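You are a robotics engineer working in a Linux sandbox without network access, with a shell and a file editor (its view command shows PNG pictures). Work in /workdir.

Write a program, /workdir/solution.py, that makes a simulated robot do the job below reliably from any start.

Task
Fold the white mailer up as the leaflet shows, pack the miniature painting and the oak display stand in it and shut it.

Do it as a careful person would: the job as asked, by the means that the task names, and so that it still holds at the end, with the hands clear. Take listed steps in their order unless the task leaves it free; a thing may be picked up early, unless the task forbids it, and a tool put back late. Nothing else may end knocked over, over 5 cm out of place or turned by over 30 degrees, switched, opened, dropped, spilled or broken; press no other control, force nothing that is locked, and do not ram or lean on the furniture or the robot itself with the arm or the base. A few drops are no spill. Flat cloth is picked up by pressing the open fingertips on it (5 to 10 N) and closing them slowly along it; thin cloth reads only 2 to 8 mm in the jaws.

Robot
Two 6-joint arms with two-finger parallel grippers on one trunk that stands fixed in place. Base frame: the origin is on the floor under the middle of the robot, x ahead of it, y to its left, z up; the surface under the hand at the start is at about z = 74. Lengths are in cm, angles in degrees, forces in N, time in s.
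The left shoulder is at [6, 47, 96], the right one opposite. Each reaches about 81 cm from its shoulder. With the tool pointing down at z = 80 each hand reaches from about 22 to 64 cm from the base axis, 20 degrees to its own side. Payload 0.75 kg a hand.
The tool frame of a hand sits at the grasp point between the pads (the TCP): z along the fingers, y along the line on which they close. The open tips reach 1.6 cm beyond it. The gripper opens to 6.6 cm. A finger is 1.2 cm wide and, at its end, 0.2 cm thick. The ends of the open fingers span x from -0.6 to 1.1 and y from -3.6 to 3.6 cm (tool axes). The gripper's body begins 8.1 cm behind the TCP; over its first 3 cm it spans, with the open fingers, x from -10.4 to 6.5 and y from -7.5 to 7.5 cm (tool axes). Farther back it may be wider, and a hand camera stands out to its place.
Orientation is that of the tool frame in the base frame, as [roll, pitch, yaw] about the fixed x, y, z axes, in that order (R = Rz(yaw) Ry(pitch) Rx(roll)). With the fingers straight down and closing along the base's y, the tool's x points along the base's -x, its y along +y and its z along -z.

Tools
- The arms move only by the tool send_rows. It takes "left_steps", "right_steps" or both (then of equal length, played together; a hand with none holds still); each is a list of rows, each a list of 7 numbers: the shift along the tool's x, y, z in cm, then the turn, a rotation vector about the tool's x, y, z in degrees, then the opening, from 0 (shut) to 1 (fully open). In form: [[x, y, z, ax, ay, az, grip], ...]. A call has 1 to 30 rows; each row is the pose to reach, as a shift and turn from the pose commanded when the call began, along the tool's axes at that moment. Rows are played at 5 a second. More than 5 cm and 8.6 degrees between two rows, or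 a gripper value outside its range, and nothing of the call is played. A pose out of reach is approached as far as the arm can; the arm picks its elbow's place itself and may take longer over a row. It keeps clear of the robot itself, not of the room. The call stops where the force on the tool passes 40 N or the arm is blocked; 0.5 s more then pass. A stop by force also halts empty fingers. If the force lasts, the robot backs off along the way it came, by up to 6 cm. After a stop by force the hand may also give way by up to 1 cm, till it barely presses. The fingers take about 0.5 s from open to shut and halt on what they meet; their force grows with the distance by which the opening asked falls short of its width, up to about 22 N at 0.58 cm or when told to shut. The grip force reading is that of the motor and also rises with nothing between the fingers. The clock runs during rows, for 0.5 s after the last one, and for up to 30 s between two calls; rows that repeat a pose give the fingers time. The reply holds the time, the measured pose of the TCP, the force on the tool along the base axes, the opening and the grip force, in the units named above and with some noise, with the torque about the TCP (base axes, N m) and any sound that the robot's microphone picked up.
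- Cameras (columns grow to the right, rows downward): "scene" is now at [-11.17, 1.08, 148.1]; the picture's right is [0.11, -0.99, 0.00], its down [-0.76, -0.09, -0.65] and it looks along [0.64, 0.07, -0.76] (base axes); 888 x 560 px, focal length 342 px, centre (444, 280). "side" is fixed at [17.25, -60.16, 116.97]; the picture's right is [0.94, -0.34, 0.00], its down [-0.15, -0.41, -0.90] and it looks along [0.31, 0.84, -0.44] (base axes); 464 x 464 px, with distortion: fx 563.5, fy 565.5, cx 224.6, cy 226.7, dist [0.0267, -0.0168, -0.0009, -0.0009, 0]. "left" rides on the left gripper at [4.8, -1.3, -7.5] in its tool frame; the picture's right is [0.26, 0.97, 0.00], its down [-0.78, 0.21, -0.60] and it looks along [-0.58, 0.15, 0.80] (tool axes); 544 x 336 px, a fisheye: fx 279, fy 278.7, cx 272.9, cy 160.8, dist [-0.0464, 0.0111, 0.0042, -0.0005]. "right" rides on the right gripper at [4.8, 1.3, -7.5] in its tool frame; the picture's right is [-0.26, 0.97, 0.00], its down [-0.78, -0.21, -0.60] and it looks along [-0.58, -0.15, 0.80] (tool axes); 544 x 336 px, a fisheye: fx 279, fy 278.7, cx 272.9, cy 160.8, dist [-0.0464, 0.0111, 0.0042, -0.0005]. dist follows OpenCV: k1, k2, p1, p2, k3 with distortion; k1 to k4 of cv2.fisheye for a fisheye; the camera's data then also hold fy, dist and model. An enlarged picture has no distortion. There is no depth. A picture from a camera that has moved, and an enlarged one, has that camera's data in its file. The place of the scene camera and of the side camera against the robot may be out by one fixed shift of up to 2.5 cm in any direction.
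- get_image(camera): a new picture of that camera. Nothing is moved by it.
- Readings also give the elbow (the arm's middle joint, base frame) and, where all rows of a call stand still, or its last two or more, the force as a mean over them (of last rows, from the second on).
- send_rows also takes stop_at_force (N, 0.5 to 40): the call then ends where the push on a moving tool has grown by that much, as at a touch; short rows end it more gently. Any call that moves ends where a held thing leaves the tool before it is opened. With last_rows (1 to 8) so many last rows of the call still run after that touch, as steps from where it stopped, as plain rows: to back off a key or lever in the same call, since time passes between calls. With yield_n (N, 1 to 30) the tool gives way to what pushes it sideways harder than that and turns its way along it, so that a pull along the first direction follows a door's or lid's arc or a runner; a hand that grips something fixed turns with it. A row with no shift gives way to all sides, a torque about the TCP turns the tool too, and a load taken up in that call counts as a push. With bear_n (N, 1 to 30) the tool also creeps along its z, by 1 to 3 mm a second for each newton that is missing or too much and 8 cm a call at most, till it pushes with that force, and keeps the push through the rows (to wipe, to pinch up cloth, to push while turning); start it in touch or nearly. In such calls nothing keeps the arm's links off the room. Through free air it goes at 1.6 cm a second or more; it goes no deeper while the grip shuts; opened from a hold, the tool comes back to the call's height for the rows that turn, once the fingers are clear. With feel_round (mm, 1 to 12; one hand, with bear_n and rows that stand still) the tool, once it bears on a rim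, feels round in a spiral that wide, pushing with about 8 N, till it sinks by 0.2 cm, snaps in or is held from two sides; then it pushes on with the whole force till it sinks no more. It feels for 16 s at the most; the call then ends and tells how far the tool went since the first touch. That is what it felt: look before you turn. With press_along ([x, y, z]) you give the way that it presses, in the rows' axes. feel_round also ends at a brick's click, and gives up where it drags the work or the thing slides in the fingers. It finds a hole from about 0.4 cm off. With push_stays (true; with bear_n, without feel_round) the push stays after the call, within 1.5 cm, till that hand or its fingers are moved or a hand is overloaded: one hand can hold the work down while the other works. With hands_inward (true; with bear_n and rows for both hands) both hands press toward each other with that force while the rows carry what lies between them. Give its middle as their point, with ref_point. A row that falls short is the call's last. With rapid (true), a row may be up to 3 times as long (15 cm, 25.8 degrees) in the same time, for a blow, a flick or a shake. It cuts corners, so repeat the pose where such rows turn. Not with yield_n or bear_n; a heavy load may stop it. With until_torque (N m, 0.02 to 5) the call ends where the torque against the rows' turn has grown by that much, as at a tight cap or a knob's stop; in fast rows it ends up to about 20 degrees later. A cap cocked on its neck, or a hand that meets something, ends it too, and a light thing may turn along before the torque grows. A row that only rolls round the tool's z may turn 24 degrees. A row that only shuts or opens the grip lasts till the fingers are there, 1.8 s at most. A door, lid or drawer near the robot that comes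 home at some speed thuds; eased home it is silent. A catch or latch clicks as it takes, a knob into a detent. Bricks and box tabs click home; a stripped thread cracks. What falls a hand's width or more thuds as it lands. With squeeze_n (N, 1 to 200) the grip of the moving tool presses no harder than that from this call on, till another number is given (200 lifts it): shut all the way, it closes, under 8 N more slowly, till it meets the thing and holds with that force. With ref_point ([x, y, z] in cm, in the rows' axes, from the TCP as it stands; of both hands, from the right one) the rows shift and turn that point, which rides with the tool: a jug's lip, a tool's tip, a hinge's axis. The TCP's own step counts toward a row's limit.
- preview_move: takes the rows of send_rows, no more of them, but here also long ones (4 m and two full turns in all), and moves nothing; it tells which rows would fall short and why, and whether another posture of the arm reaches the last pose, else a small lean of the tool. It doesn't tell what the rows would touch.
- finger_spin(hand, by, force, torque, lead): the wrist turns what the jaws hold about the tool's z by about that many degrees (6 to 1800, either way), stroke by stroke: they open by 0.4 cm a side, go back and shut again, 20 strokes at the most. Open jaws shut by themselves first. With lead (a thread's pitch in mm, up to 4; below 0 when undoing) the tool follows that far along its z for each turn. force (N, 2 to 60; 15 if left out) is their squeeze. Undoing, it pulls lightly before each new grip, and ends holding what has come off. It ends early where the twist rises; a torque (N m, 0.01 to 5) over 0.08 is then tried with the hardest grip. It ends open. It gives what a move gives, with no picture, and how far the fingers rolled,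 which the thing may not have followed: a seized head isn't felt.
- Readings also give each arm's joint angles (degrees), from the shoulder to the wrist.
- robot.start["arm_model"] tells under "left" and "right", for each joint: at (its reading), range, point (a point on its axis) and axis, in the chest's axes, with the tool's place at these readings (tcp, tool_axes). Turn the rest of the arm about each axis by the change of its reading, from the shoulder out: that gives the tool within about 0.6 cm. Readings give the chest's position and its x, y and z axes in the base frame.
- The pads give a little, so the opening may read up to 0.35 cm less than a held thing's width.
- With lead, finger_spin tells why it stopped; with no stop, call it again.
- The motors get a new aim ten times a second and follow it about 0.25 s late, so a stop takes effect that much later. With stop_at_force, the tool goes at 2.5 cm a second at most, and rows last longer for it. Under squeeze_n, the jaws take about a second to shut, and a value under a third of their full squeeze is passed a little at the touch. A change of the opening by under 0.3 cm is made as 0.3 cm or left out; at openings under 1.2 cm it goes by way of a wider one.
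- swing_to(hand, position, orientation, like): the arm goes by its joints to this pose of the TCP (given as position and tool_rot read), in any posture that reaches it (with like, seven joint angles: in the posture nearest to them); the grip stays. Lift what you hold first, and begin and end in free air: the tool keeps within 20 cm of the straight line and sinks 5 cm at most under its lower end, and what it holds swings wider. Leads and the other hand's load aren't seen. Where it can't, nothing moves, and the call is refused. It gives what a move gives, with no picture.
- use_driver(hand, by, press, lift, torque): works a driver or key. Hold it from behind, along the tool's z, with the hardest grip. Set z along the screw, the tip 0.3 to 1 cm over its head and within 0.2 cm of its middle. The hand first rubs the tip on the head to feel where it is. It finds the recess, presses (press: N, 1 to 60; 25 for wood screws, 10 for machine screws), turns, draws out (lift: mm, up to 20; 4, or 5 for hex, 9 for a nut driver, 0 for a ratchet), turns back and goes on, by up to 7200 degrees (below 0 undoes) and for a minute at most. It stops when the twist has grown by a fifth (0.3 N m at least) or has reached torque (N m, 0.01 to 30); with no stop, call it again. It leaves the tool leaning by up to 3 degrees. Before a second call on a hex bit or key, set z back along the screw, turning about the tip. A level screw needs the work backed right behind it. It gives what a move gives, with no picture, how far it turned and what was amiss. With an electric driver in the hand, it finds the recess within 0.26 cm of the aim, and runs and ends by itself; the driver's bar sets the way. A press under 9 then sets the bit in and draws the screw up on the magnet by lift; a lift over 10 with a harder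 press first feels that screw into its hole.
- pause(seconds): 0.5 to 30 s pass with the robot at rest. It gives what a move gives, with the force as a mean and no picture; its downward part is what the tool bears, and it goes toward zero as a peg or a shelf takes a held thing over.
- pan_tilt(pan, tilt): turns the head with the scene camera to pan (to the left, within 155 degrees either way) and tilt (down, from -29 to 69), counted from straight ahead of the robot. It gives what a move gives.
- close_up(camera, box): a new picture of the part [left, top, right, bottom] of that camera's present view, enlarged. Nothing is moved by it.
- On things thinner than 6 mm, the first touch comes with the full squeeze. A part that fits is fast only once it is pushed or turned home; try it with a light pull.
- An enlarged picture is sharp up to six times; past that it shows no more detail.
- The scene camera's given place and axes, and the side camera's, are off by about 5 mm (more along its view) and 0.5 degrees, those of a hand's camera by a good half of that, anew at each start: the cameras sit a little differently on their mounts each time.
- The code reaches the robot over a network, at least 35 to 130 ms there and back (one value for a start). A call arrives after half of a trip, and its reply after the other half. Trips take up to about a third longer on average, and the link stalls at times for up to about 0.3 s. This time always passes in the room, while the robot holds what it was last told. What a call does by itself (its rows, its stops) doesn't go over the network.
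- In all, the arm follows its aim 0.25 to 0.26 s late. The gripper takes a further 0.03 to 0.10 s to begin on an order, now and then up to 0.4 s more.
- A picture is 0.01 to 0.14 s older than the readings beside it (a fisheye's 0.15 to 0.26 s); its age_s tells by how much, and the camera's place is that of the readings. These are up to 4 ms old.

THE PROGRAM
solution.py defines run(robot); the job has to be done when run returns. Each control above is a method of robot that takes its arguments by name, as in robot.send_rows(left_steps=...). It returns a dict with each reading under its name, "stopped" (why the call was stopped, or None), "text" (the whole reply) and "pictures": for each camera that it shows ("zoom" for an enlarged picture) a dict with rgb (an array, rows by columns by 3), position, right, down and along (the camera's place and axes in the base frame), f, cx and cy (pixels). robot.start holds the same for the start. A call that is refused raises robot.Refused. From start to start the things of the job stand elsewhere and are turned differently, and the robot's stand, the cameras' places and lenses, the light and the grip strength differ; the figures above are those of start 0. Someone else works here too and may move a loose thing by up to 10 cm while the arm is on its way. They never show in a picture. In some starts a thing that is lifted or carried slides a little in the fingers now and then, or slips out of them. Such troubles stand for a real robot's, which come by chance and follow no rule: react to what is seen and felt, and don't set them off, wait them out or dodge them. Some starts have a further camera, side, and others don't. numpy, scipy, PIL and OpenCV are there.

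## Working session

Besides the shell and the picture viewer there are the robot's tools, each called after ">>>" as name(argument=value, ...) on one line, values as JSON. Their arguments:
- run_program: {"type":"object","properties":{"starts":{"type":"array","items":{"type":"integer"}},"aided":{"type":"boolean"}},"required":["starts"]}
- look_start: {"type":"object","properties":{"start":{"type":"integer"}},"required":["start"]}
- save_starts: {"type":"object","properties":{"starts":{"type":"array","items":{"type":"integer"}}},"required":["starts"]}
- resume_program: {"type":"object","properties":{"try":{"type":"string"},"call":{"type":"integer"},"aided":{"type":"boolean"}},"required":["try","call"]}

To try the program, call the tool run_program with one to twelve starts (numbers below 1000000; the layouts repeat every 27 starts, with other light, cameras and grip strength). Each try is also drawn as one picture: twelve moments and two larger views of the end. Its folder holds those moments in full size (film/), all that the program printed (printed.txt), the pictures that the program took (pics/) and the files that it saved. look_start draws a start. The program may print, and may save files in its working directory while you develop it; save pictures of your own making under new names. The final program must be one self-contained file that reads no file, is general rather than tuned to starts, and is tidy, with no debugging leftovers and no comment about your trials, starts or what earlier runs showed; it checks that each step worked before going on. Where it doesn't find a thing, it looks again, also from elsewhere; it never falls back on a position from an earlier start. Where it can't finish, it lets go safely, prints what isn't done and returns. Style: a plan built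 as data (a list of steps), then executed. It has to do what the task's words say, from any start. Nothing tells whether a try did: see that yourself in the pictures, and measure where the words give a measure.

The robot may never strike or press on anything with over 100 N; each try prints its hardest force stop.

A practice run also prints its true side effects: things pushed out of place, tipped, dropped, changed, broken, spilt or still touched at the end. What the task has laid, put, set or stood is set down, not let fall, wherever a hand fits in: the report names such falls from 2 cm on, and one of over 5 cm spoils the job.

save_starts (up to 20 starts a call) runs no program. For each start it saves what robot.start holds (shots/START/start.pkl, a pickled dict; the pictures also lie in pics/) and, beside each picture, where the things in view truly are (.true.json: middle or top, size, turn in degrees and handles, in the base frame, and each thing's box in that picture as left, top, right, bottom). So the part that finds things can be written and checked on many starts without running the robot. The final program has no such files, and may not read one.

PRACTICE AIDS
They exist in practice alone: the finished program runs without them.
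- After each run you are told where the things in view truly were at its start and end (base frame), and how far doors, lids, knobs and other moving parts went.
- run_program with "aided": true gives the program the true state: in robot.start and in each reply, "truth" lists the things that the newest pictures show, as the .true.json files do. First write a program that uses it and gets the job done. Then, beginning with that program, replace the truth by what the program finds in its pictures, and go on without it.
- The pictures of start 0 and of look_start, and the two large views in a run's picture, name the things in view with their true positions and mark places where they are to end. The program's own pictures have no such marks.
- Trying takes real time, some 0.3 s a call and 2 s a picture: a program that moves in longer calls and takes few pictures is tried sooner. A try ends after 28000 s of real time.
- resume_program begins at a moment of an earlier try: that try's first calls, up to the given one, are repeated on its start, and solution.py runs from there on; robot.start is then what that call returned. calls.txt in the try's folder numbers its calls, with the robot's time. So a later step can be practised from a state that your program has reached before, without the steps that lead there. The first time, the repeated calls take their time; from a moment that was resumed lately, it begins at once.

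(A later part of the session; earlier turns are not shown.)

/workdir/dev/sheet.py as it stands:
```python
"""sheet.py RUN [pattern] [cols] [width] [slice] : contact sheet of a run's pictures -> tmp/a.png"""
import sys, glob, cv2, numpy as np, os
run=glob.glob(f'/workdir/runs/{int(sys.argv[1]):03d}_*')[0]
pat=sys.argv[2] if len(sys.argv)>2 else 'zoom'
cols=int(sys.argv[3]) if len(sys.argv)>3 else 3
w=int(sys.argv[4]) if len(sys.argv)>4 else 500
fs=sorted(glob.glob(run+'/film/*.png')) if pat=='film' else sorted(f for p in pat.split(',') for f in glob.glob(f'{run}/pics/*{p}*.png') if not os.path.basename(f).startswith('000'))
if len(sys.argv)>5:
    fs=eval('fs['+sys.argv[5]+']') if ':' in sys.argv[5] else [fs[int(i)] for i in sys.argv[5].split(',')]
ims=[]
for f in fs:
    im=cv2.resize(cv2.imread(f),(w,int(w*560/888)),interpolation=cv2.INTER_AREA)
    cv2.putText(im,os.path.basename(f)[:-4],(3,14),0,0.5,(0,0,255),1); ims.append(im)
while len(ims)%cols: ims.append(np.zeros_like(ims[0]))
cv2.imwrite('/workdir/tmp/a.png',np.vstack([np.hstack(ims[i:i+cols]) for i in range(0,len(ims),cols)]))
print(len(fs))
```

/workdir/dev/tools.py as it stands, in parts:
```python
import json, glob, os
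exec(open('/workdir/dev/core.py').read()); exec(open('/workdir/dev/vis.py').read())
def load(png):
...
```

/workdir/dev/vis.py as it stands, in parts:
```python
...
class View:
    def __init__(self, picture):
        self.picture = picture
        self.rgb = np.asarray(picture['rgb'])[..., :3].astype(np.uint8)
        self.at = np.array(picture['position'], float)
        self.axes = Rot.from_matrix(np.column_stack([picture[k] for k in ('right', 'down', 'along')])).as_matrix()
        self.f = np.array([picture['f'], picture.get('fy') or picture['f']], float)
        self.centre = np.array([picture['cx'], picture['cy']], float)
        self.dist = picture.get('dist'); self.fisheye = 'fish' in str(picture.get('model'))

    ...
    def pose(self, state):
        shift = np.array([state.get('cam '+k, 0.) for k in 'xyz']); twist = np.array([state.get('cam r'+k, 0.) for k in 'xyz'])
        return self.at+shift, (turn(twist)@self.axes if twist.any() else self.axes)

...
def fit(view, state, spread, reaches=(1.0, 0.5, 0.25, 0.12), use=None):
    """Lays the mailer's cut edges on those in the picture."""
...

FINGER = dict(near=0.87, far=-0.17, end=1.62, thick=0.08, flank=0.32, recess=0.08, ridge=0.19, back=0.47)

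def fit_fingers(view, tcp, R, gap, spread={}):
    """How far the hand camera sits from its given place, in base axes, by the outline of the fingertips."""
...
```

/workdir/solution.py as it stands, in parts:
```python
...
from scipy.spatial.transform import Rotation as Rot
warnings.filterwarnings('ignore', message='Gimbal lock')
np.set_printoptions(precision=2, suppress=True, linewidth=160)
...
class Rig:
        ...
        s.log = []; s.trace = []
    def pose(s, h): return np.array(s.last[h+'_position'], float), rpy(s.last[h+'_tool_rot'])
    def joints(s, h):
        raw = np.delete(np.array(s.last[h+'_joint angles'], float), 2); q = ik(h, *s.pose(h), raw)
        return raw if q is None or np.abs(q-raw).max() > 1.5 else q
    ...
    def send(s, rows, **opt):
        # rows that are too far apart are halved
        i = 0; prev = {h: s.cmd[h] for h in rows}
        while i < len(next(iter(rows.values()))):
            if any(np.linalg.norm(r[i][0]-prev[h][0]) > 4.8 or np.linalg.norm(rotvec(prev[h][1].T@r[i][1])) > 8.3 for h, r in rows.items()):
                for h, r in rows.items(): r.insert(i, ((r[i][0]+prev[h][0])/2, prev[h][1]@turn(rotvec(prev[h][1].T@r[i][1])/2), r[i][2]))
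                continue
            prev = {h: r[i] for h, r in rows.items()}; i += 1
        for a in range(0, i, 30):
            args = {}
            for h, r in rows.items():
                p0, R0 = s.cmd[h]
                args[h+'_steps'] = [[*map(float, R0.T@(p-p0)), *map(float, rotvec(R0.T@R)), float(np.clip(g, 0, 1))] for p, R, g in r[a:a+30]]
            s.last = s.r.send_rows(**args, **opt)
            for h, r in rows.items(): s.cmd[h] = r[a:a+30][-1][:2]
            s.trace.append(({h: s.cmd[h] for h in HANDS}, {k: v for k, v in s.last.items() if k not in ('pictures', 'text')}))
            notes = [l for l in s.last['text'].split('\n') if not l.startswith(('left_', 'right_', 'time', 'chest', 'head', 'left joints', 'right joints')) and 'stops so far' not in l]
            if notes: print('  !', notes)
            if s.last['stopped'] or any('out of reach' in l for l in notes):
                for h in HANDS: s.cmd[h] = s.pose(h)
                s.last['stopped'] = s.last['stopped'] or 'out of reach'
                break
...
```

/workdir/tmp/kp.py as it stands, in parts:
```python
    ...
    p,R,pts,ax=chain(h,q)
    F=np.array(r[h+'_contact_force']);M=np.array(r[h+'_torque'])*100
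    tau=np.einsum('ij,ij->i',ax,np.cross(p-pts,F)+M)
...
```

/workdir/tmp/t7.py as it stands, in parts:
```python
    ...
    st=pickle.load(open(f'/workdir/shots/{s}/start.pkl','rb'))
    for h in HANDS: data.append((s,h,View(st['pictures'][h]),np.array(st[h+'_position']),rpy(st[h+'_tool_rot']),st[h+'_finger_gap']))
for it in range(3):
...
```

View /workdir/tmp/a.png

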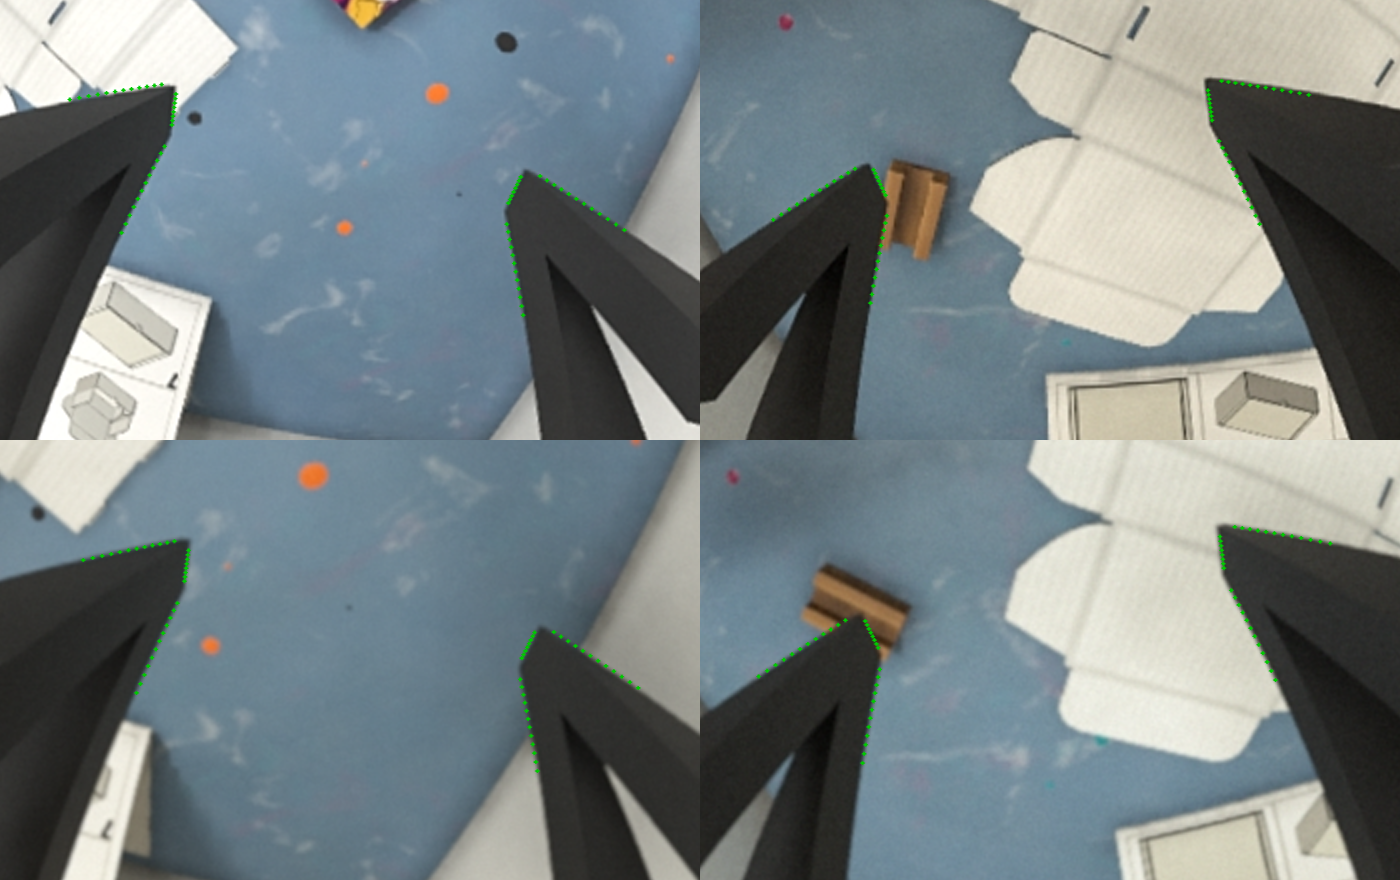

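```bash
cd /workdir; cp dev/core.py dev/core_old.py; cat > dev/core.py <<'E'
"""Folds the white mailer, packs the painting and the stand, and shuts the lid."""
import warnings
from dataclasses import dataclass, field, replace

import cv2
import numpy as np
from scipy.spatial.transform import Rotation as Rot

warnings.filterwarnings('ignore', message='Gimbal lock')
HANDS = ('left', 'right')
TABLE = 74.0
UP = np.array([0, 0, 1.])


class Failed(Exception):
    """A step that cannot be done."""


# ---------------------------------------------------------------- geometry
def sind(a):
    return np.sin(np.radians(a))


def cosd(a):
    return np.cos(np.radians(a))


def unit(v):
    return np.array(v, float)/np.linalg.norm(v)


def rpy(v):
    return Rot.from_euler('xyz', v, degrees=True).as_matrix()


def rot(axis, deg):
    c, s = cosd(deg), sind(deg)
    return np.array({'x': [[1, 0, 0], [0, c, -s], [0, s, c]], 'y': [[c, 0, s], [0, 1, 0], [-s, 0, c]], 'z': [[c, -s, 0], [s, c, 0], [0, 0, 1]]}[axis])


def rotvec(R):
    return np.degrees(Rot.from_matrix(R).as_rotvec())


def turn(v):
    return Rot.from_rotvec(np.radians(v)).as_matrix()


def frame(z, x):
    """Tool axes with the fingers along z and the tool's x as near to x as can be."""
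    z = unit(z); x = unit(np.array(x, float)-z*(np.array(x, float)@z))
    return np.column_stack([x, np.cross(z, x), z])


# ---------------------------------------------------------------- the arms
SHOULDER = {'left': np.array([6., 47, 96]), 'right': np.array([6., -47, 96])}
SENSE = {'left': -1, 'right': 1}
UPPER, FORE, HAND, CRANK = 30.594, 30.0, 19.97, 11.31
LOW, HIGH = np.array([-175, -104, 13, -174, -104, -174.]), np.array([175, 69.7, 177, 174, 125, 174.])
LAG = np.array([0.17, 1.0, 0.45, 0.2, 0.27, 0.25])            # degrees that friction holds each joint back
SAG = np.array([0, 0.025, 0.015, 0.09, 0.07, 0])              # degrees per cm of the hand's lever
STIFF = np.array([250, 300, 780, 100, 400, 30.])              # N cm per degree
TIP = np.array([0.33, 0, 1.62])                               # between the fingers' ends, in the tool frame
OPEN = 6.6


def ik(hand, p, R, near=None):
    """Joint angles for a pose of the TCP, or None."""
    s = SENSE[hand]; w = p-HAND*R[:, 2]-SHOULDER[hand]; d = np.linalg.norm(w)
    if d >= UPPER+FORE:
        return None
    swivel = np.degrees(np.arctan2(w[1], w[0])); tilt = np.degrees(np.arctan2(np.hypot(w[0], w[1]), w[2]))
    a, b = (np.degrees(np.arccos((u*u+d*d-v*v)/(2*u*d))) for u, v in ((UPPER, FORE), (FORE, UPPER)))
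    M = (rot('z', swivel)@rot('y', tilt+b)).T@R
    wrist = np.degrees([s*np.arctan2(M[1, 2], M[0, 2]), np.arccos(np.clip(M[2, 2], -1, 1)), s*np.arctan2(M[2, 1], -M[2, 0])])
    q = np.array([s*swivel, tilt-a-CRANK, a+b+CRANK, *wrist])
    if near is None:
        return q
    ways = [q, q*[1, 1, 1, 1, -1, 1]+[0, 0, 0, 180, 0, 180]]
    return min(((v-near+180) % 360-180+near for v in ways), key=lambda v: np.abs(v-near).sum())


def within(q, margin=0):
    return q is not None and bool(np.all(q >= LOW+margin) and np.all(q <= HIGH-margin))


def chain(hand, q):
    """The TCP, the tool's axes, and a point and the axis of every joint."""
    s = SENSE[hand]; base = rot('z', s*q[0]); shoulder = SHOULDER[hand]
    elbow = shoulder+UPPER*(base@rot('y', q[1]+CRANK))[:, 2]
    fore = base@rot('y', q[1]+q[2]); wrist = elbow+FORE*fore[:, 2]
    rolled = fore@rot('z', s*q[3]); R = rolled@rot('y', q[4])@rot('z', s*q[5])
    return (wrist+HAND*R[:, 2], R, np.array([shoulder, shoulder, elbow, wrist, wrist, wrist]),
            np.array([s*UP, base[:, 1], base[:, 1], s*fore[:, 2], rolled[:, 1], s*R[:, 2]]))


@dataclass
class Aim:
    """Where a hand is to be: at is the end of the finger on the tool's side (-1 or 1; 0 for between the two)."""
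    at: np.ndarray
    R: np.ndarray
    gap: float = OPEN
    side: int = 0
    push: np.ndarray = field(default_factory=lambda: np.zeros(3))     # the force that it is to bear with
    bite: float = 0.                                                  # how much narrower than gap the jaws are told to go

    def tip(self, side=0):
        return self.at+self.R[:, 1]*(side-self.side)*self.gap/2

    def toward(self, goal, f):
        mix = lambda a, b: a+f*(b-a)
        return Aim(mix(self.tip(goal.side), goal.at), self.R@turn(f*rotvec(self.R.T@goal.R)), mix(self.gap, goal.gap), goal.side,
                   mix(self.push, goal.push), mix(self.bite, goal.bite))


class Arm:
    """One arm's readings, and what is known of their errors."""

    def __init__(self, rig, name):
        self.rig, self.name = rig, name
        self.shift, self.twist = np.zeros(3), np.zeros(3)             # from the read to the true fingertips
        self.mount = np.zeros(3)                                      # from the given to the true camera, in tool axes
        self.trail = np.array([-LAG, LAG])                            # what a joint trails by, going up and going down
        self.command = self.read(); self.aim = self.now()

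    def read(self):
        return np.array(self.rig.last[self.name+'_position'], float), rpy(self.rig.last[self.name+'_tool_rot'])

    @property
    def gap(self):
        return self.rig.last[self.name+'_finger_gap']

    @property
    def force(self):
        return np.array(self.rig.last[self.name+'_contact_force'], float)

    def now(self):
        p, R = self.read()
        return Aim(p+R@TIP+self.shift, turn(self.twist)@R, self.gap)

    def joints(self):
        raw = np.delete(np.array(self.rig.last[self.name+'_joint angles'], float), 2); q = ik(self.name, *self.read(), raw)
        return raw if q is None or np.abs(q-raw).max() > 1.5 else q

    def solve(self, aim, near=None):
        R = turn(-self.twist)@aim.R
        return ik(self.name, aim.tip()-self.shift-R@TIP, R, near)

    def rows(self, aims):
        """Poses to command so that the soft joints end up at the aims; the last joint angles; the way that each joint went."""
        q = self.joints(); rows = []
        for aim in aims:
            last, q = q, self.solve(aim, q)
            if not within(q):
                raise Failed(f'the {self.name} hand cannot reach {aim.at.round(1)}')
            way = np.clip((q-last)/0.1, -1, 1); _, R, points, axes = chain(self.name, q)
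            torque = lambda at, force: np.sum(np.cross(at-points, force)*axes, 1)
            trail = SAG*torque(points[3]+9*R[:, 2]-R[:, 0], -UP)+self.trail[0]*(1+way)/2+self.trail[1]*(1-way)/2
            rows.append((*chain(self.name, np.clip(q-trail+torque(aim.at, aim.push)/STIFF, LOW, HIGH))[:2], np.clip((aim.gap-aim.bite)/OPEN, 0, 1)))
        return rows, q, way


class Rig:
    def __init__(self, robot):
        self.robot, self.last = robot, robot.start
        self.arms = {name: Arm(self, name) for name in HANDS}

    def swing(self, hand, aim):
        arm = self.arms[hand]; q = arm.solve(aim)
        if not within(q):
            raise Failed(f'the {hand} hand cannot reach {aim.at.round(1)}')
        p, R = chain(hand, q)[:2]
        self.last = self.robot.swing_to(hand=hand, position=p.tolist(), orientation=Rot.from_matrix(R).as_euler('xyz', degrees=True).tolist(), like=np.insert(q, 2, 0).tolist())
        arm.command = p, R; arm.aim = replace(arm.aim, at=aim.tip(), R=aim.R, side=0)

    def move(self, ways, step=2.0, spin=5.0, hold=0, free=False, **options):
        """Takes each hand named in ways through its aims, in step with the other. Returns why it stopped, if it did."""
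        ways = {self.arms[hand]: way if isinstance(way, list) else [way] for hand, way in ways.items()}
        aims = {arm: [arm.aim] for arm in ways}
        for i in range(max(map(len, ways.values()))):
            legs = {arm: (aims[arm][-1], way[min(i, len(way)-1)]) for arm, way in ways.items()}
            n = int(np.ceil(max(max(np.linalg.norm(b.at-a.tip(b.side))/step, np.linalg.norm(rotvec(a.R.T@b.R))/spin, np.linalg.norm(b.push-a.push)/10, 0.1) for a, b in legs.values())))
            for arm, (a, b) in legs.items():
                aims[arm] += [a.toward(b, (k+1)/n) for k in range(n)]
        plans = {arm: arm.rows(aims[arm][1:]) for arm in ways}; before = {arm: arm.joints() for arm in ways}
        stopped = self.send({arm: rows+rows[-1:]*hold for arm, (rows, _, _) in plans.items()}, **options)
        for arm, (_, q, way) in plans.items():
            arm.aim = aims[arm][-1]
            if free and not stopped:
                for j in np.nonzero((np.abs(way) == 1) & (np.abs(arm.joints()-before[arm]) > 0.3))[0]:
                    arm.trail[int(way[j] < 0), j] += 0.4*np.clip(arm.joints()[j]-q[j], -0.5, 0.5)
        if stopped:
            for arm in self.arms.values():
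                arm.command = arm.read(); arm.aim = replace(arm.now(), gap=arm.aim.gap, bite=arm.aim.bite)
        return stopped

    def send(self, rows, **options):
        done = {arm: [arm.command] for arm in rows}
        while next(iter(rows.values())):
            if any(np.linalg.norm(r[0][0]-done[arm][-1][0]) > 4.8 or np.linalg.norm(rotvec(done[arm][-1][1].T@r[0][1])) > 8.3 for arm, r in rows.items()):
                for arm, r in rows.items():
                    p, R = done[arm][-1][:2]; r.insert(0, ((p+r[0][0])/2, R@turn(rotvec(R.T@r[0][1])/2), r[0][2]))
            else:
                for arm, r in rows.items():
                    done[arm].append(r.pop(0))
        for i in range(1, len(next(iter(done.values()))), 30):
            steps = {}
            for arm, r in done.items():
                p0, R0 = arm.command; arm.command = r[i:i+30][-1][:2]
                steps[arm.name+'_steps'] = [[*(R0.T@(p-p0)).tolist(), *rotvec(R0.T@R).tolist(), float(grip)] for p, R, grip in r[i:i+30]]
            self.last = self.robot.send_rows(**steps, **options)
            if self.last['stopped'] or 'out of reach' in self.last['text']:
                return self.last['stopped'] or 'out of reach'
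        return None

    def settle(self, hand, tolerance=0.08, tries=3):
        arm = self.arms[hand]
        for _ in range(tries):
            if np.linalg.norm(arm.now().at-arm.aim.tip()) > tolerance:
                self.move({hand: arm.aim}, free=True)
E
python3 - <<'E'
s=open('/workdir/dev/vis.py').read()
s=s.replace("""    def __init__(self, picture):
        self.picture = picture
""","""    def __init__(self, picture, pivot=None, mount=0.):
""").replace("self.at = np.array(picture['position'], float)\n","self.at = np.array(picture['position'], float)+mount\n        self.pivot = self.at if pivot is None else pivot\n")
s=s.replace("""        return self.at+shift, (turn(twist)@self.axes if twist.any() else self.axes)""","""        R = turn(twist)
        return self.pivot+shift+R@(self.at-self.pivot), R@self.axes""")
s=s.replace("near=0.87, far=-0.17, end=1.62","near=0.85, far=-0.19, end=1.62")
open('/workdir/dev/vis.py','w').write(s)
E
cat > dev/dbg.py <<'E'

# ---- debugging aids
import pickle
np.set_printoptions(precision=2, suppress=True, linewidth=200)
SHORT = {'left': 'L', 'right': 'R', 'front': 'f', 'back': 'b', 'ear': 'E', 'wall': '', 'outer': 'out', 'inner': 'in', 'top': 'top', 'lid': 'lid', 'wing': 'W', 'tuck': 'tuck', 'flap': ''}
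def angles(reply):
    return {''.join(SHORT[w] for w in t['name'].split()[2:]): t['now'] for t in reply.get('truth', []) if 'now' in t}
def thing(reply, name):
    return next((t for t in reply.get('truth', []) if t['name'] == name), None)
def brief(reply, lim=0.9):
    b = thing(reply, 'white mailer')
    return (f"box {b['centre'][0]},{b['centre'][1]},{b['yaw']:.0f}"+(f" tilt{b['tilt']}" if b['tilt'] else '')+' ' if b else '')+' '.join(f'{k}={v:.0f}' for k, v in sorted(angles(reply).items()) if abs(v) > lim)
def true_state(reply):
    b = thing(reply, 'white mailer'); st = dict(x=b['centre'][0], y=b['centre'][1], yaw=b['yaw'])
    for t in reply.get('truth', []):
        if 'now' in t: st[t['name'][13:].replace('wall top', 'top').replace(' wall', '').replace('lid wing', 'wing').replace(' flap', '')] = t['now']
    return st
def zoom(job, P, half):
    scene = job.robot.get_image(camera='scene')['pictures']['scene'] if not hasattr(job, '_scene') else job._scene; job._scene = scene
    d = np.array(P)-scene['position']; w = d@scene['along']
    u = scene['cx']+scene['f']*(d@scene['right'])/w; v = scene['cy']+scene['f']*(d@scene['down'])/w
    hw = half*scene['f']/w; hh = hw*560/888
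    return job.robot.close_up(camera='scene', box=[int(u-hw), int(v-hh), int(u+hw), int(v+hh)])
TRACE = []
_send = Rig.send
def send(self, rows, **o):
    r = _send(self, rows, **o)
    TRACE.append(({h: a.command for h, a in self.arms.items()}, {k: v for k, v in self.last.items() if k not in ('pictures', 'text')}))
    notes = [l for l in self.last['text'].split('\n') if not l.startswith(('left_', 'right_', 'time', 'chest', 'head', 'left joints', 'right joints')) and 'stops so far' not in l]
    if notes: print('  !', notes)
    return r
Rig.send = send
def rep(job, tag, *hands):
    out = []
    for h in hands:
        a = job.arms[h]; n = a.now(); B = job.axes
        out.append(f"{h[0]}: {B.T@(n.tip(a.aim.side)-job.origin)} miss{B.T@(n.tip(a.aim.side)-a.aim.at)} dR{B.T@rotvec(n.R@a.aim.R.T).round(1)} gap {a.gap} g{job.last[h+'_gripper_force']:.0f} F{(B.T@a.force).round()}")
    print(tag, *out, brief(job.last))
E
cat > dev/job.py <<'E'


# ---------------------------------------------------------------- the job
CAMERA = [f'cam {k}' for k in ('x', 'y', 'z', 'rx', 'ry', 'rz')]


class Job(Rig):
    def __init__(self, robot):
        super().__init__(robot)
        self.state = {}
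        self.usual = {hand: np.zeros(6) for hand in HANDS}

    @property
    def axes(self):
        return rot('z', self.state['yaw'])

    @property
    def origin(self):
        return np.array([self.state['x'], self.state['y'], TABLE])

    def aim(self, at, R, gap=OPEN, side=0, push=(0, 0, 0), bite=0.):
        """An aim given in the mailer's frame."""
        return Aim(self.origin+self.axes@np.array(at, float), self.axes@R, gap, side, self.axes@np.array(push, float), bite)

    def find_mounts(self):
        for hand, arm in self.arms.items():
            p, R = arm.read()
            found = fit_fingers(View(self.robot.get_image(camera=hand)['pictures'][hand]), p, R, arm.gap)
            arm.mount = R.T@[found['state'][k] for k in CAMERA[:3]]
            print(hand, 'mount', arm.mount, found['on'].mean())

    def look(self, hand, moved=0.5, turned=2., first=False, **creases):
        """Finds where the mailer is as against this hand's fingertips."""
        arm = self.arms[hand]; p, R = arm.read()
        view = View(self.robot.get_image(camera=hand)['pictures'][hand], p+R@TIP, R@arm.mount)
        doubt = [0.4]*3+[3.]*3 if first else [0.25]*3+[1.]*3
        found = fit(view, {**self.state, **dict(zip(CAMERA, self.usual[hand]))}, {'x': moved, 'y': moved, 'yaw': turned, **dict(zip(CAMERA, doubt)), **creases},
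                    (2.5, 1.5, 1., 0.5, 0.25, 0.12) if first else (1., 0.5, 0.25, 0.12))
        error = np.array([found['state'].pop(k) for k in CAMERA]); self.state = found['state']
        arm.shift, arm.twist = error[:3], error[3:]
        arm.aim = replace(arm.now(), gap=arm.aim.gap, bite=arm.aim.bite)
        if first:
            self.usual[hand] = error
        print('look', hand, error, np.array([self.state[k] for k in ('x', 'y', 'yaw')]), {k: round(self.state[k]) for k in creases}, int(found['on'].sum()), int(found['vis'].sum()))
E
cat > dev/e7.py <<'E'

def run(robot):
    j = Job(robot)
    try: body(j)
    finally: pickle.dump(TRACE, open('trace.pkl', 'wb'))
def body(j):
    robot = j.robot; j.state = true_state(robot.start); j.find_mounts(); h = 'left'; arm = j.arms[h]
    j.swing('right', Aim(np.array([30, -25, 96.]), frame(-UP, [-1, 0, 0])))
    R = frame(-UP, [1, 0, 0])
    j.swing(h, j.aim([0, -2, 12], R)); j.look(h, 0.1, 0.3, first=True)
    j.move({h: j.aim([0, 0, 2], R)}, free=True); j.look(h, .1, .3); robot.get_image(camera='scene')
    j.move({h: j.aim([0, 0, 0.3], R)}, step=0.5); rep(j, 'down', h)
    j.move({h: j.aim([0, 0, 0.3], R, push=[0, 0, -10])}); rep(j, 'press', h)
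    j.state.update(x=34, y=5, yaw=-100)
    j.move({h: j.aim([0, 0, 0.3], R, push=[0, 0, -10])}, step=1, spin=3); rep(j, 'dragged', h)
    j.move({h: j.aim([0, 0, 0.3], R)}); j.move({h: j.aim([-4, -8, 3], R)}, free=True); j.look(h, 1.5, 5, first=True); robot.get_image(camera='scene')
    print(brief(robot.pause(seconds=0.5)))
    X = -4; YB = -5.3
    def RL(a): return rot('x', -a)@R
    s = 1 if R[1, 1] > 0 else -1       # side of the inner finger B
    def at(a, z=0.3, gap=OPEN, bite=0, push=0, Y=YB): return j.aim([X, Y, z], RL(a), gap, s, [0, 0, -push], bite)
    j.move({h: at(-2.3, 1.5)}, free=True); j.settle(h); j.look(h); j.move({h: at(-2.3, 1.0)}, free=True); j.settle(h); rep(j, 'hover', h)
    j.move({h: at(-2.3)}, step=0.3); rep(j, 'down', h)
    for k in range(4):
        j.move({h: at(-2.3, push=22)}); rep(j, 'press', h)
        j.move({h: at(-2.3, gap=6.2, bite=6.2, push=22)}, squeeze_n=10, hold=3); rep(j, 'close', h); gap = arm.gap
        if gap < 1.5: break
        for a in (15, 35, 55):
            j.move({h: at(a, gap=gap, bite=gap, push=22)}, spin=3); rep(j, a, h)
        j.move({h: at(55, push=10)}, hold=1); rep(j, 'open', h)
        j.move({h: at(-2.3, push=10)}); rep(j, 'back', h); robot.get_image(camera=h)
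    def pinch(phi, gap=0.3, r=0.6, push=10):
        j.move({h: j.aim([X, -5.65-r*cosd(phi), 0.15+r*sind(phi)], RL(phi-90), gap, 0, [0, 0, -push*(gap < 1)], 0.3*(gap < 1))}, squeeze_n=200, hold=int(gap > 1)); rep(j, f'pinch {phi} {gap}', h)
    if gap < 1.5:
        pinch(90, 3); pinch(90); pinch(115); robot.get_image(camera=h); pinch(95); pinch(95, 4)
        pinch(90); pinch(115); robot.pause(seconds=20); pinch(95); pinch(95, 4)
        pinch(90); pinch(135); pinch(105); pinch(105, 5); pinch(105); pinch(60); pinch(85); pinch(85, 5)
    j.move({h: j.aim([X, -5.65, 10], R)})
    zoom(j, j.origin, 20); print(brief(robot.pause(seconds=5)))
E
cat > dev/mk.sh <<'E'
#!/bin/sh
cd /workdir; cat dev/core.py dev/vis.py dev/job.py dev/dbg.py dev/$1.py > solution.py; python3 -m py_compile solution.py
E
chmod +x dev/mk.sh; dev/mk.sh e7
```

```text
(no output)
```

>>> run_program(starts=[4], aided=true)

```text
start 4: the program ran to its end; ended at 85 s after 62 calls; force stops 2, the hardest at 43 N; side effects: none; picture: runs/022_start4/film.png
truly, at the start (base frame, cm): white mailer middle [36.2, 12.9, 74.1], turned -126.0 degrees; miniature painting middle [35.5, 42.6, 74.9], turned -35.0 degrees; white mailer inside top [36.5, 12.7, 74.3], turned -126.0 degrees; oak display stand middle [43.8, -13.6, 74.8], turned -30.0 degrees; white mailer right wall top middle [27.1, 0.2, 74.1], turned to 0.0 degrees (shut 90.0, open 0.0); white mailer right outer wall middle [29.0, 2.9, 74.1], turned to -0.0 degrees (shut 90.0, open 0.0); white mailer right inner wall middle [25.2, -2.4, 74.1], turned to 0.0 degrees (shut 90.0, open 0.0); white mailer right back ear middle [36.4, -1.4, 74.1], turned to 0.0 degrees (shut 90.0, open 0.0); white mailer right front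 ear middle [22.6, 8.5, 74.1], turned to -0.0 degrees (shut 90.0, open 0.0); white mailer right lid wing middle [44.1, -5.5, 74.1], turned to 0.0 degrees (shut 90.0, open 0.0); white mailer back wall middle [43.2, 7.9, 74.1], turned to -0.0 degrees (shut 90.0, open 0.0); white mailer front wall middle [29.2, 17.9, 74.1], turned to 0.0 degrees (shut 90.0, open 0.0); white mailer lid middle [50.1, 3.0, 74.1], turned to -0.0 degrees (shut 90.0, open 0.0); white mailer left front ear middle [36.0, 27.2, 74.1], turned to -0.0 degrees (shut 90.0, open 0.0); white mailer left inner wall middle [47.2, 28.2, 74.1], turned to 0.0 degrees (shut 90.0, open 0.0); white mailer left wall top middle [45.3, 25.6, 74.1], turned to 0.0 degrees (shut 90.0, open 0.0)
truly, at the end (base frame, cm): white mailer middle [35.0, 5.2, 74.2], turned -111.0 degrees; miniature painting middle [35.5, 42.6, 74.9], turned -35.0 degrees; white mailer inside top [35.3, 5.1, 74.3], turned -111.0 degrees; oak display stand middle [43.3, -14.8, 74.8], turned -32.0 degrees; white mailer front wall middle [27.3, 8.2, 75.5], turned to 26.5 degrees (shut 90.0, open 0.0); white mailer left front ear middle [31.5, 18.9, 75.4], turned to 0.1 degrees (shut 90.0, open 0.0); white mailer left outer wall middle [39.5, 16.7, 74.2], turned to 0.1 degrees (shut 90.0, open 0.0); white mailer left wall top middle [40.7, 19.7, 74.2], turned to 0.0 degrees (shut 90.0, open 0.0); white mailer right front ear middle [23.2, -2.5, 75.4], turned to 0.0 degrees (shut 90.0, open 0.0); white mailer back wall middle [43.0, 2.1, 74.2], turned to -0.0 degrees (shut 90.0, open 0.0); white mailer left back ear middle [47.0, 12.8, 74.2], turned to 0.0 degrees (shut 90.0, open 0.0); white mailer left inner wall middle [41.8, 22.7, 74.2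], turned to -0.0 degrees (shut 90.0, open 0.0); white mailer right outer wall middle [30.5, -6.2, 74.2], turned to 0.1 degrees (shut 90.0, open 0.0); white mailer right wall top middle [29.3, -9.3, 74.2], turned to 0.0 degrees (shut 90.0, open 0.0); white mailer right back ear middle [38.6, -8.6, 74.2], turned to 0.1 degrees (shut 90.0, open 0.0); white mailer right inner wall middle [28.1, -12.3, 74.2], turned to 0.0 degrees (shut 90.0, open 0.0)
truly, parts that move: white mailer right wall top turns from 90 (shut) to 0 (open) degrees: 0 at the start, 0 to 0 on the way, 0 at the end; white mailer right outer wall turns from 90 (shut) to 0 (open) degrees: -0 at the start, -0 to 0.1 on the way, 0.1 at the end; white mailer right inner wall turns from 90 (shut) to 0 (open) degrees: 0 at the start, 0 to 0 on the way, 0 at the end; white mailer right back ear turns from 90 (shut) to 0 (open) degrees: 0 at the start, 0 to 0.1 on the way, 0.1 at the end; white mailer right front ear turns from 90 (shut) to 0 (open) degrees: -0 at the start, -0 to -0 on the way, 0 at the end; white mailer right lid wing turns from 90 (shut) to 0 (open) degrees: 0 at the start, 0 to 0 on the way, 0 at the end; white mailer back wall turns from 90 (shut) to 0 (open) degrees: -0 at the start, -0.1 to -0 on the way, -0 at the end; white mailer front wall turns from 90 (shut) to 0 (open) degrees: 0 at the start, -0.1 to 59.6 on the way, 26.5 at the end
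 pose is now the measured one']
close l: [-3.92 -9.23  0.44] miss[0. 0. 0.] dR[0. 0. 0.] gap 4.96 g1 F[-2. -3.  1.] box 34.2,5.7,-113 
15 l: [-4.27 -7.62  0.32] miss[-0.27 -2.32  0.02] dR[-0.85  0.51 -0.1 ] gap 0.34 g0 F[-3. -3. 14.] box 33.9,5.8,-112 
35 l: [-4.56 -7.99  0.26] miss[-0.56 -2.69 -0.04] dR[-1.23  1.24 -0.5 ] gap 0.0 g18 F[ -8. -16.   8.] box 33.6,6.1,-112 
55 l: [-4.64 -6.95  1.06] miss[-0.64 -1.65  0.76] dR[-0.26  1.89 -0.3 ] gap 0.0 g18 F[-12. -22.   6.] box 33.9,6.1,-113 
open l: [-4.08 -5.21  0.25] miss[-0.08  0.09 -0.05] dR[-0.07  0.29 -0.2 ] gap 6.52 g0 F[ 8. 16. -3.] box 34.7,5.4,-113 
back l: [-4.06 -5.29  0.34] miss[-0.06  0.01  0.04] dR[-0.22 -0.36  0.4 ] gap 6.57 g0 F[ 9. 10. -1.] box 34.6,5.5,-113 
press l: [-4.06 -5.32  0.37] miss[-0.06 -0.02  0.07] dR[-0.05 -0.22  0.4 ] gap 6.52 g0 F[ 1.  3. 22.] box 34.6,5.5,-113 
close l: [-4.04 -5.83  0.29] miss[-0.04 -0.53 -0.01] dR[-0.51  0.39  0.3 ] gap 5.92 g10 F[-12. -16.  28.] box 34.5,5.5,-113 
15 l: [-4.17 -5.84  0.27] miss[-0.17 -0.54 -0.03] dR[-0.97  0.58 -0.4 ] gap 5.82 g10 F[-11. -18.  25.] box 34.5,5.5,-113 f=18
35 l: [-4.52 -6.75  0.28] miss[-0.52 -1.45 -0.02] dR[-0.63  0.87 -0.3 ] gap 2.81 g0 F[ -7. -10.  13.] box 34.0,5.9,-112 f=4
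55 l: [-4.73 -7.48  1.14] miss[-0.73 -2.18  0.84] dR[-0.91  2.45 -0.5 ] gap 0.0 g11 F[-12. -20.  10.] box 33.5,6.1,-112 f=4
open l: [-4.14 -5.35  0.21] miss[-0.14 -0.05 -0.09] dR[-0.27  0.24 -0.2 ] gap 6.51 g0 F[12. 22. -3.] box 34.9,5.1,-112 f=4
back l: [-4.14 -5.28  0.32] miss[-0.14  0.02  0.02] dR[-0.41  0.    0.3 ] gap 6.59 g0 F[ 8. 10. -3.] box 34.9,5.2,-112 f=4
press l: [-4.13 -5.31  0.36] miss[-0.13 -0.01  0.06] dR[-0.05 -0.22  0.2 ] gap 6.57 g0 F[ 4.  3. 20.] box 34.9,5.2,-112 f=4
close l: [-4.09 -5.87  0.33] miss[-0.09 -0.57  0.03] dR[-0.27  0.24  0.  ] gap 5.68 g9 F[-11. -14.  26.] box 34.6,5.3,-112 f=4
15 l: [-4.23 -5.81  0.3 ] miss[-0.23 -0.51 -0.  ] dR[-0.48  0.7   0.  ] gap 5.67 g10 F[-12. -18.  28.] box 34.6,5.3,-112 f=22
35 l: [-4.21 -5.68  0.33] miss[-0.21 -0.38  0.03] dR[-0.39  0.73  0.  ] gap 5.59 g10 F[-10. -17.  26.] box 34.8,5.2,-111 f=40
55 l: [-4.11 -5.59  0.33] miss[-0.11 -0.29  0.03] dR[-0.8   1.14 -0.3 ] gap 5.54 g8 F[-10. -19.  24.] box 34.8,5.2,-111 f=60
open l: [-4.07 -5.36  0.28] miss[-0.07 -0.06 -0.02] dR[-0.29  0.34 -0.3 ] gap 6.52 g0 F[13. 22. -2.] box 34.9,5.2,-111 f=26
back l: [-4.01 -5.27  0.34] miss[-0.01  0.03  0.04] dR[-0.1  -0.44  0.2 ] gap 6.59 g0 F[ 9.  9. -0.] box 35.0,5.2,-111 f=26
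box 35.0,5.2,-111 f=26
```

```bash
cd /workdir; head -24 runs/022_start4/printed.txt | cut -c1-220; python3 dev/sheet.py 22 left,zoom 4 400
```

```text
left mount [-0.15 -0.04 -0.  ] 1.0
right mount [ 0.03 -0.04 -0.25] 1.0
look left [-0.14 -0.21  0.07 -1.5   1.39 -1.43] [  36.21   12.91 -125.99] {} 122 203
look left [-0.16 -0.2   0.04 -1.17  1.1  -1.11] [  36.21   12.91 -126.02] {} 150 195
down l: [-0.01  0.13  0.36] miss[-0.01  0.13  0.06] dR[0.1 0.2 0. ] gap 6.59 g0 F[ 2.  5. 10.] box 36.2,12.9,-126 
press l: [-0.02  0.12  0.36] miss[-0.02  0.12  0.06] dR[0.1 0.2 0. ] gap 6.59 g0 F[2. 9. 8.] box 36.2,12.9,-126 
dragged l: [-0.81  0.56  0.37] miss[-0.81  0.56  0.07] dR[-0.14  0.79 -0.3 ] gap 6.59 g0 F[-17.  -9.  19.] box 34.7,6.1,-113 
look left [-0.21 -0.22  0.04 -1.98  1.9  -0.55] [  34.94    5.11 -103.57] {} 10 143
box 34.2,5.8,-113 
look left [-0.22 -0.21  0.02 -2.04  1.92 -0.47] [  34.99    5.06 -103.87] {} 15 144
hover l: [-3.99 -5.29  0.95] miss[ 0.01  0.01 -0.05] dR[ 0.1   0.02 -0.2 ] gap 6.59 g0 F[ 3.  4. -3.] box 34.2,5.8,-113 
down l: [-3.96 -5.27  0.67] miss[0.04 0.03 0.37] dR[ 0.02 -0.1   0.  ] gap 6.59 g0 F[-5. -5. 12.] box 34.2,5.8,-113 
press l: [-3.98 -5.3   0.67] miss[0.02 0.   0.37] dR[-0.07 -0.12  0.  ] gap 6.57 g0 F[-3. -2. 32.] box 34.2,5.8,-113 
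  ! ['stopped in row 3 (left hand): the force on the tool passed its limit at 43 N (the readings are from after the stop); the commanded pose is now the measured one']
close l: [-3.97 -8.94  0.48] miss[0. 0. 0.] dR[0. 0. 0.] gap 6.01 g0 F[1. 2. 5.] box 34.1,5.9,-113 
15 l: [-4.26 -7.06  0.29] miss[-0.26 -1.76 -0.01] dR[-0.24  0.15 -0.2 ] gap 2.37 g0 F[-5. -5. 16.] box 33.9,6.0,-112 
35 l: [-4.7  -8.41  0.32] miss[-0.7  -3.11  0.02] dR[-1.28  1.43 -0.6 ] gap 0.06 g0 F[-10. -15.   6.] box 33.0,6.5,-112 
55 l: [-4.77 -7.54  1.02] miss[-0.77 -2.24  0.72] dR[-0.74  2.6  -0.4 ] gap 0.06 g0 F[-12. -21.   8.] box 33.0,6.5,-112 
open l: [-4.18 -5.38  0.26] miss[-0.18 -0.08 -0.04] dR[-0.12  0.49 -0.1 ] gap 6.52 g0 F[12. 22. -4.] box 34.0,5.8,-112 
back l: [-3.98 -5.3   0.63] miss[0.02 0.   0.33] dR[-0.15 -0.65  0.3 ] gap 6.59 g0 F[8. 8. 4.] box 34.0,5.8,-112 
press l: [-3.96 -5.31  0.67] miss[ 0.04 -0.01  0.37] dR[ 0.12 -0.49  0.2 ] gap 6.58 g0 F[-6. -4. 22.] box 34.0,5.8,-112 
  ! ['stopped in row 4 (left hand): the force on the tool passed its limit at 40 N (the readings are from after the stop); the commanded pose is now the measured one']
close l: [-3.92 -9.23  0.44] miss[0. 0. 0.] dR[0. 0. 0.] gap 4.96 g1 F[-2. -3.  1.] box 34.2,5.7,-113 
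15 l: [-4.27 -7.62  0.32] miss[-0.27 -2.32  0.02] dR[-0.85  0.51 -0.1 ] gap 0.34 g0 F[-3. -3. 14.] box 33.9,5.8,-112 
10
```

View /workdir/tmp/a.png

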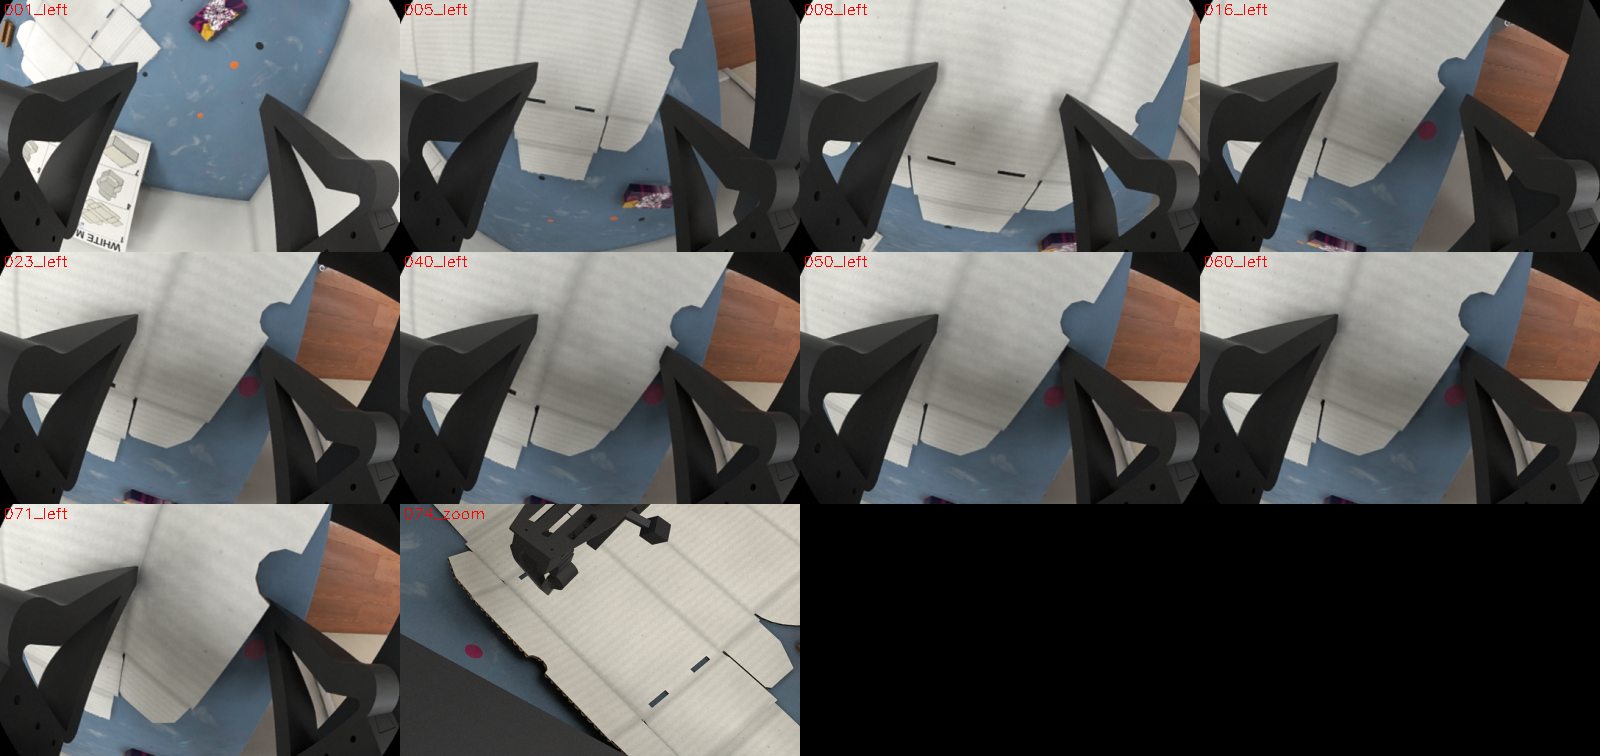

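```bash
cd /workdir; cat > dev/e7.py <<'E'

def run(robot):
    j = Job(robot)
    try: body(j)
    finally: pickle.dump(TRACE, open('trace.pkl', 'wb'))
def body(j):
    robot = j.robot; j.state = true_state(robot.start); j.find_mounts(); h = 'left'; arm = j.arms[h]
    j.swing('right', Aim(np.array([30, -25, 96.]), frame(-UP, [-1, 0, 0])))
    R = frame(-UP, [1, 0, 0])
    j.swing(h, j.aim([0, -6, 12], R)); j.look(h, 0.1, 0.3, first=True)
    j.move({h: j.aim([-4, -8, 3], R)}, free=True); j.look(h, .1, .3, first=True); robot.get_image(camera='scene')
    X = -4; YB = -5.3
    def RL(a): return rot('x', -a)@R
    s = 1 if R[1, 1] > 0 else -1       # side of the inner finger B
    def at(a, z=0.3, gap=OPEN, bite=0, push=0, Y=YB): return j.aim([X, Y, z], RL(a), gap, s, [0, 0, -push], bite)
    j.move({h: at(-2.3, 1.0)}, free=True); j.settle(h); j.look(h); j.move({h: at(-2.3, 1.0)}, free=True); j.settle(h); rep(j, 'hover', h)
    j.move({h: at(-2.3)}, step=0.3); rep(j, 'down', h)
    guess = 6.2
    for k in range(6):
        j.move({h: at(-2.3, push=22)})
        j.move({h: at(-2.3, gap=guess, bite=1.2, push=22)}, squeeze_n=10, hold=2); rep(j, 'close', h); gap = arm.gap
        while arm.gap < guess-0.9 and guess > 1.5:
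            guess = arm.gap-0.4
            j.move({h: at(-2.3, gap=guess, bite=min(1.2, guess), push=22)}, hold=2); rep(j, 'close', h); gap = arm.gap
        if gap < 1.5: break
        for a in (15, 35, 55):
            j.move({h: at(a, gap=gap, bite=1.2, push=22)}, spin=3); rep(j, a, h)
            if arm.gap < gap-0.9: break
        if k == 0: rep(j, 'w', h); print(brief(robot.pause(seconds=20)))
        j.move({h: at(a, push=10)}, hold=1); rep(j, 'open', h)
        j.move({h: at(-2.3, push=10)}); robot.get_image(camera=h)
        guess = min(6.2, 0.35+5.9*cosd(angles(j.last).get('f', 0)))
    def pinch(phi, gap=0.3, r=1.0, push=10):
        j.move({h: j.aim([X, -5.65-r*cosd(phi), 0.15+r*sind(phi)], RL(phi-90), gap, 0, [0, 0, -push*(gap < 1)], 0.3*(gap < 1))}, squeeze_n=200, hold=int(gap > 1)); rep(j, f'pinch {phi} {gap}', h)
    if gap < 1.5:
        pinch(90, 2); pinch(90); pinch(115); robot.get_image(camera=h); pinch(95); pinch(95, 6)
        pinch(90); pinch(115); robot.pause(seconds=20); pinch(95); pinch(95, 6)
        pinch(90); pinch(140); pinch(105); pinch(95, 6); pinch(95); pinch(60); pinch(85); pinch(85, 6)
    j.move({h: j.aim([X, -5.65, 10], R)})
    zoom(j, j.origin, 20); print(brief(robot.pause(seconds=5)))
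E
dev/mk.sh e7
```

```text
(no output)
```

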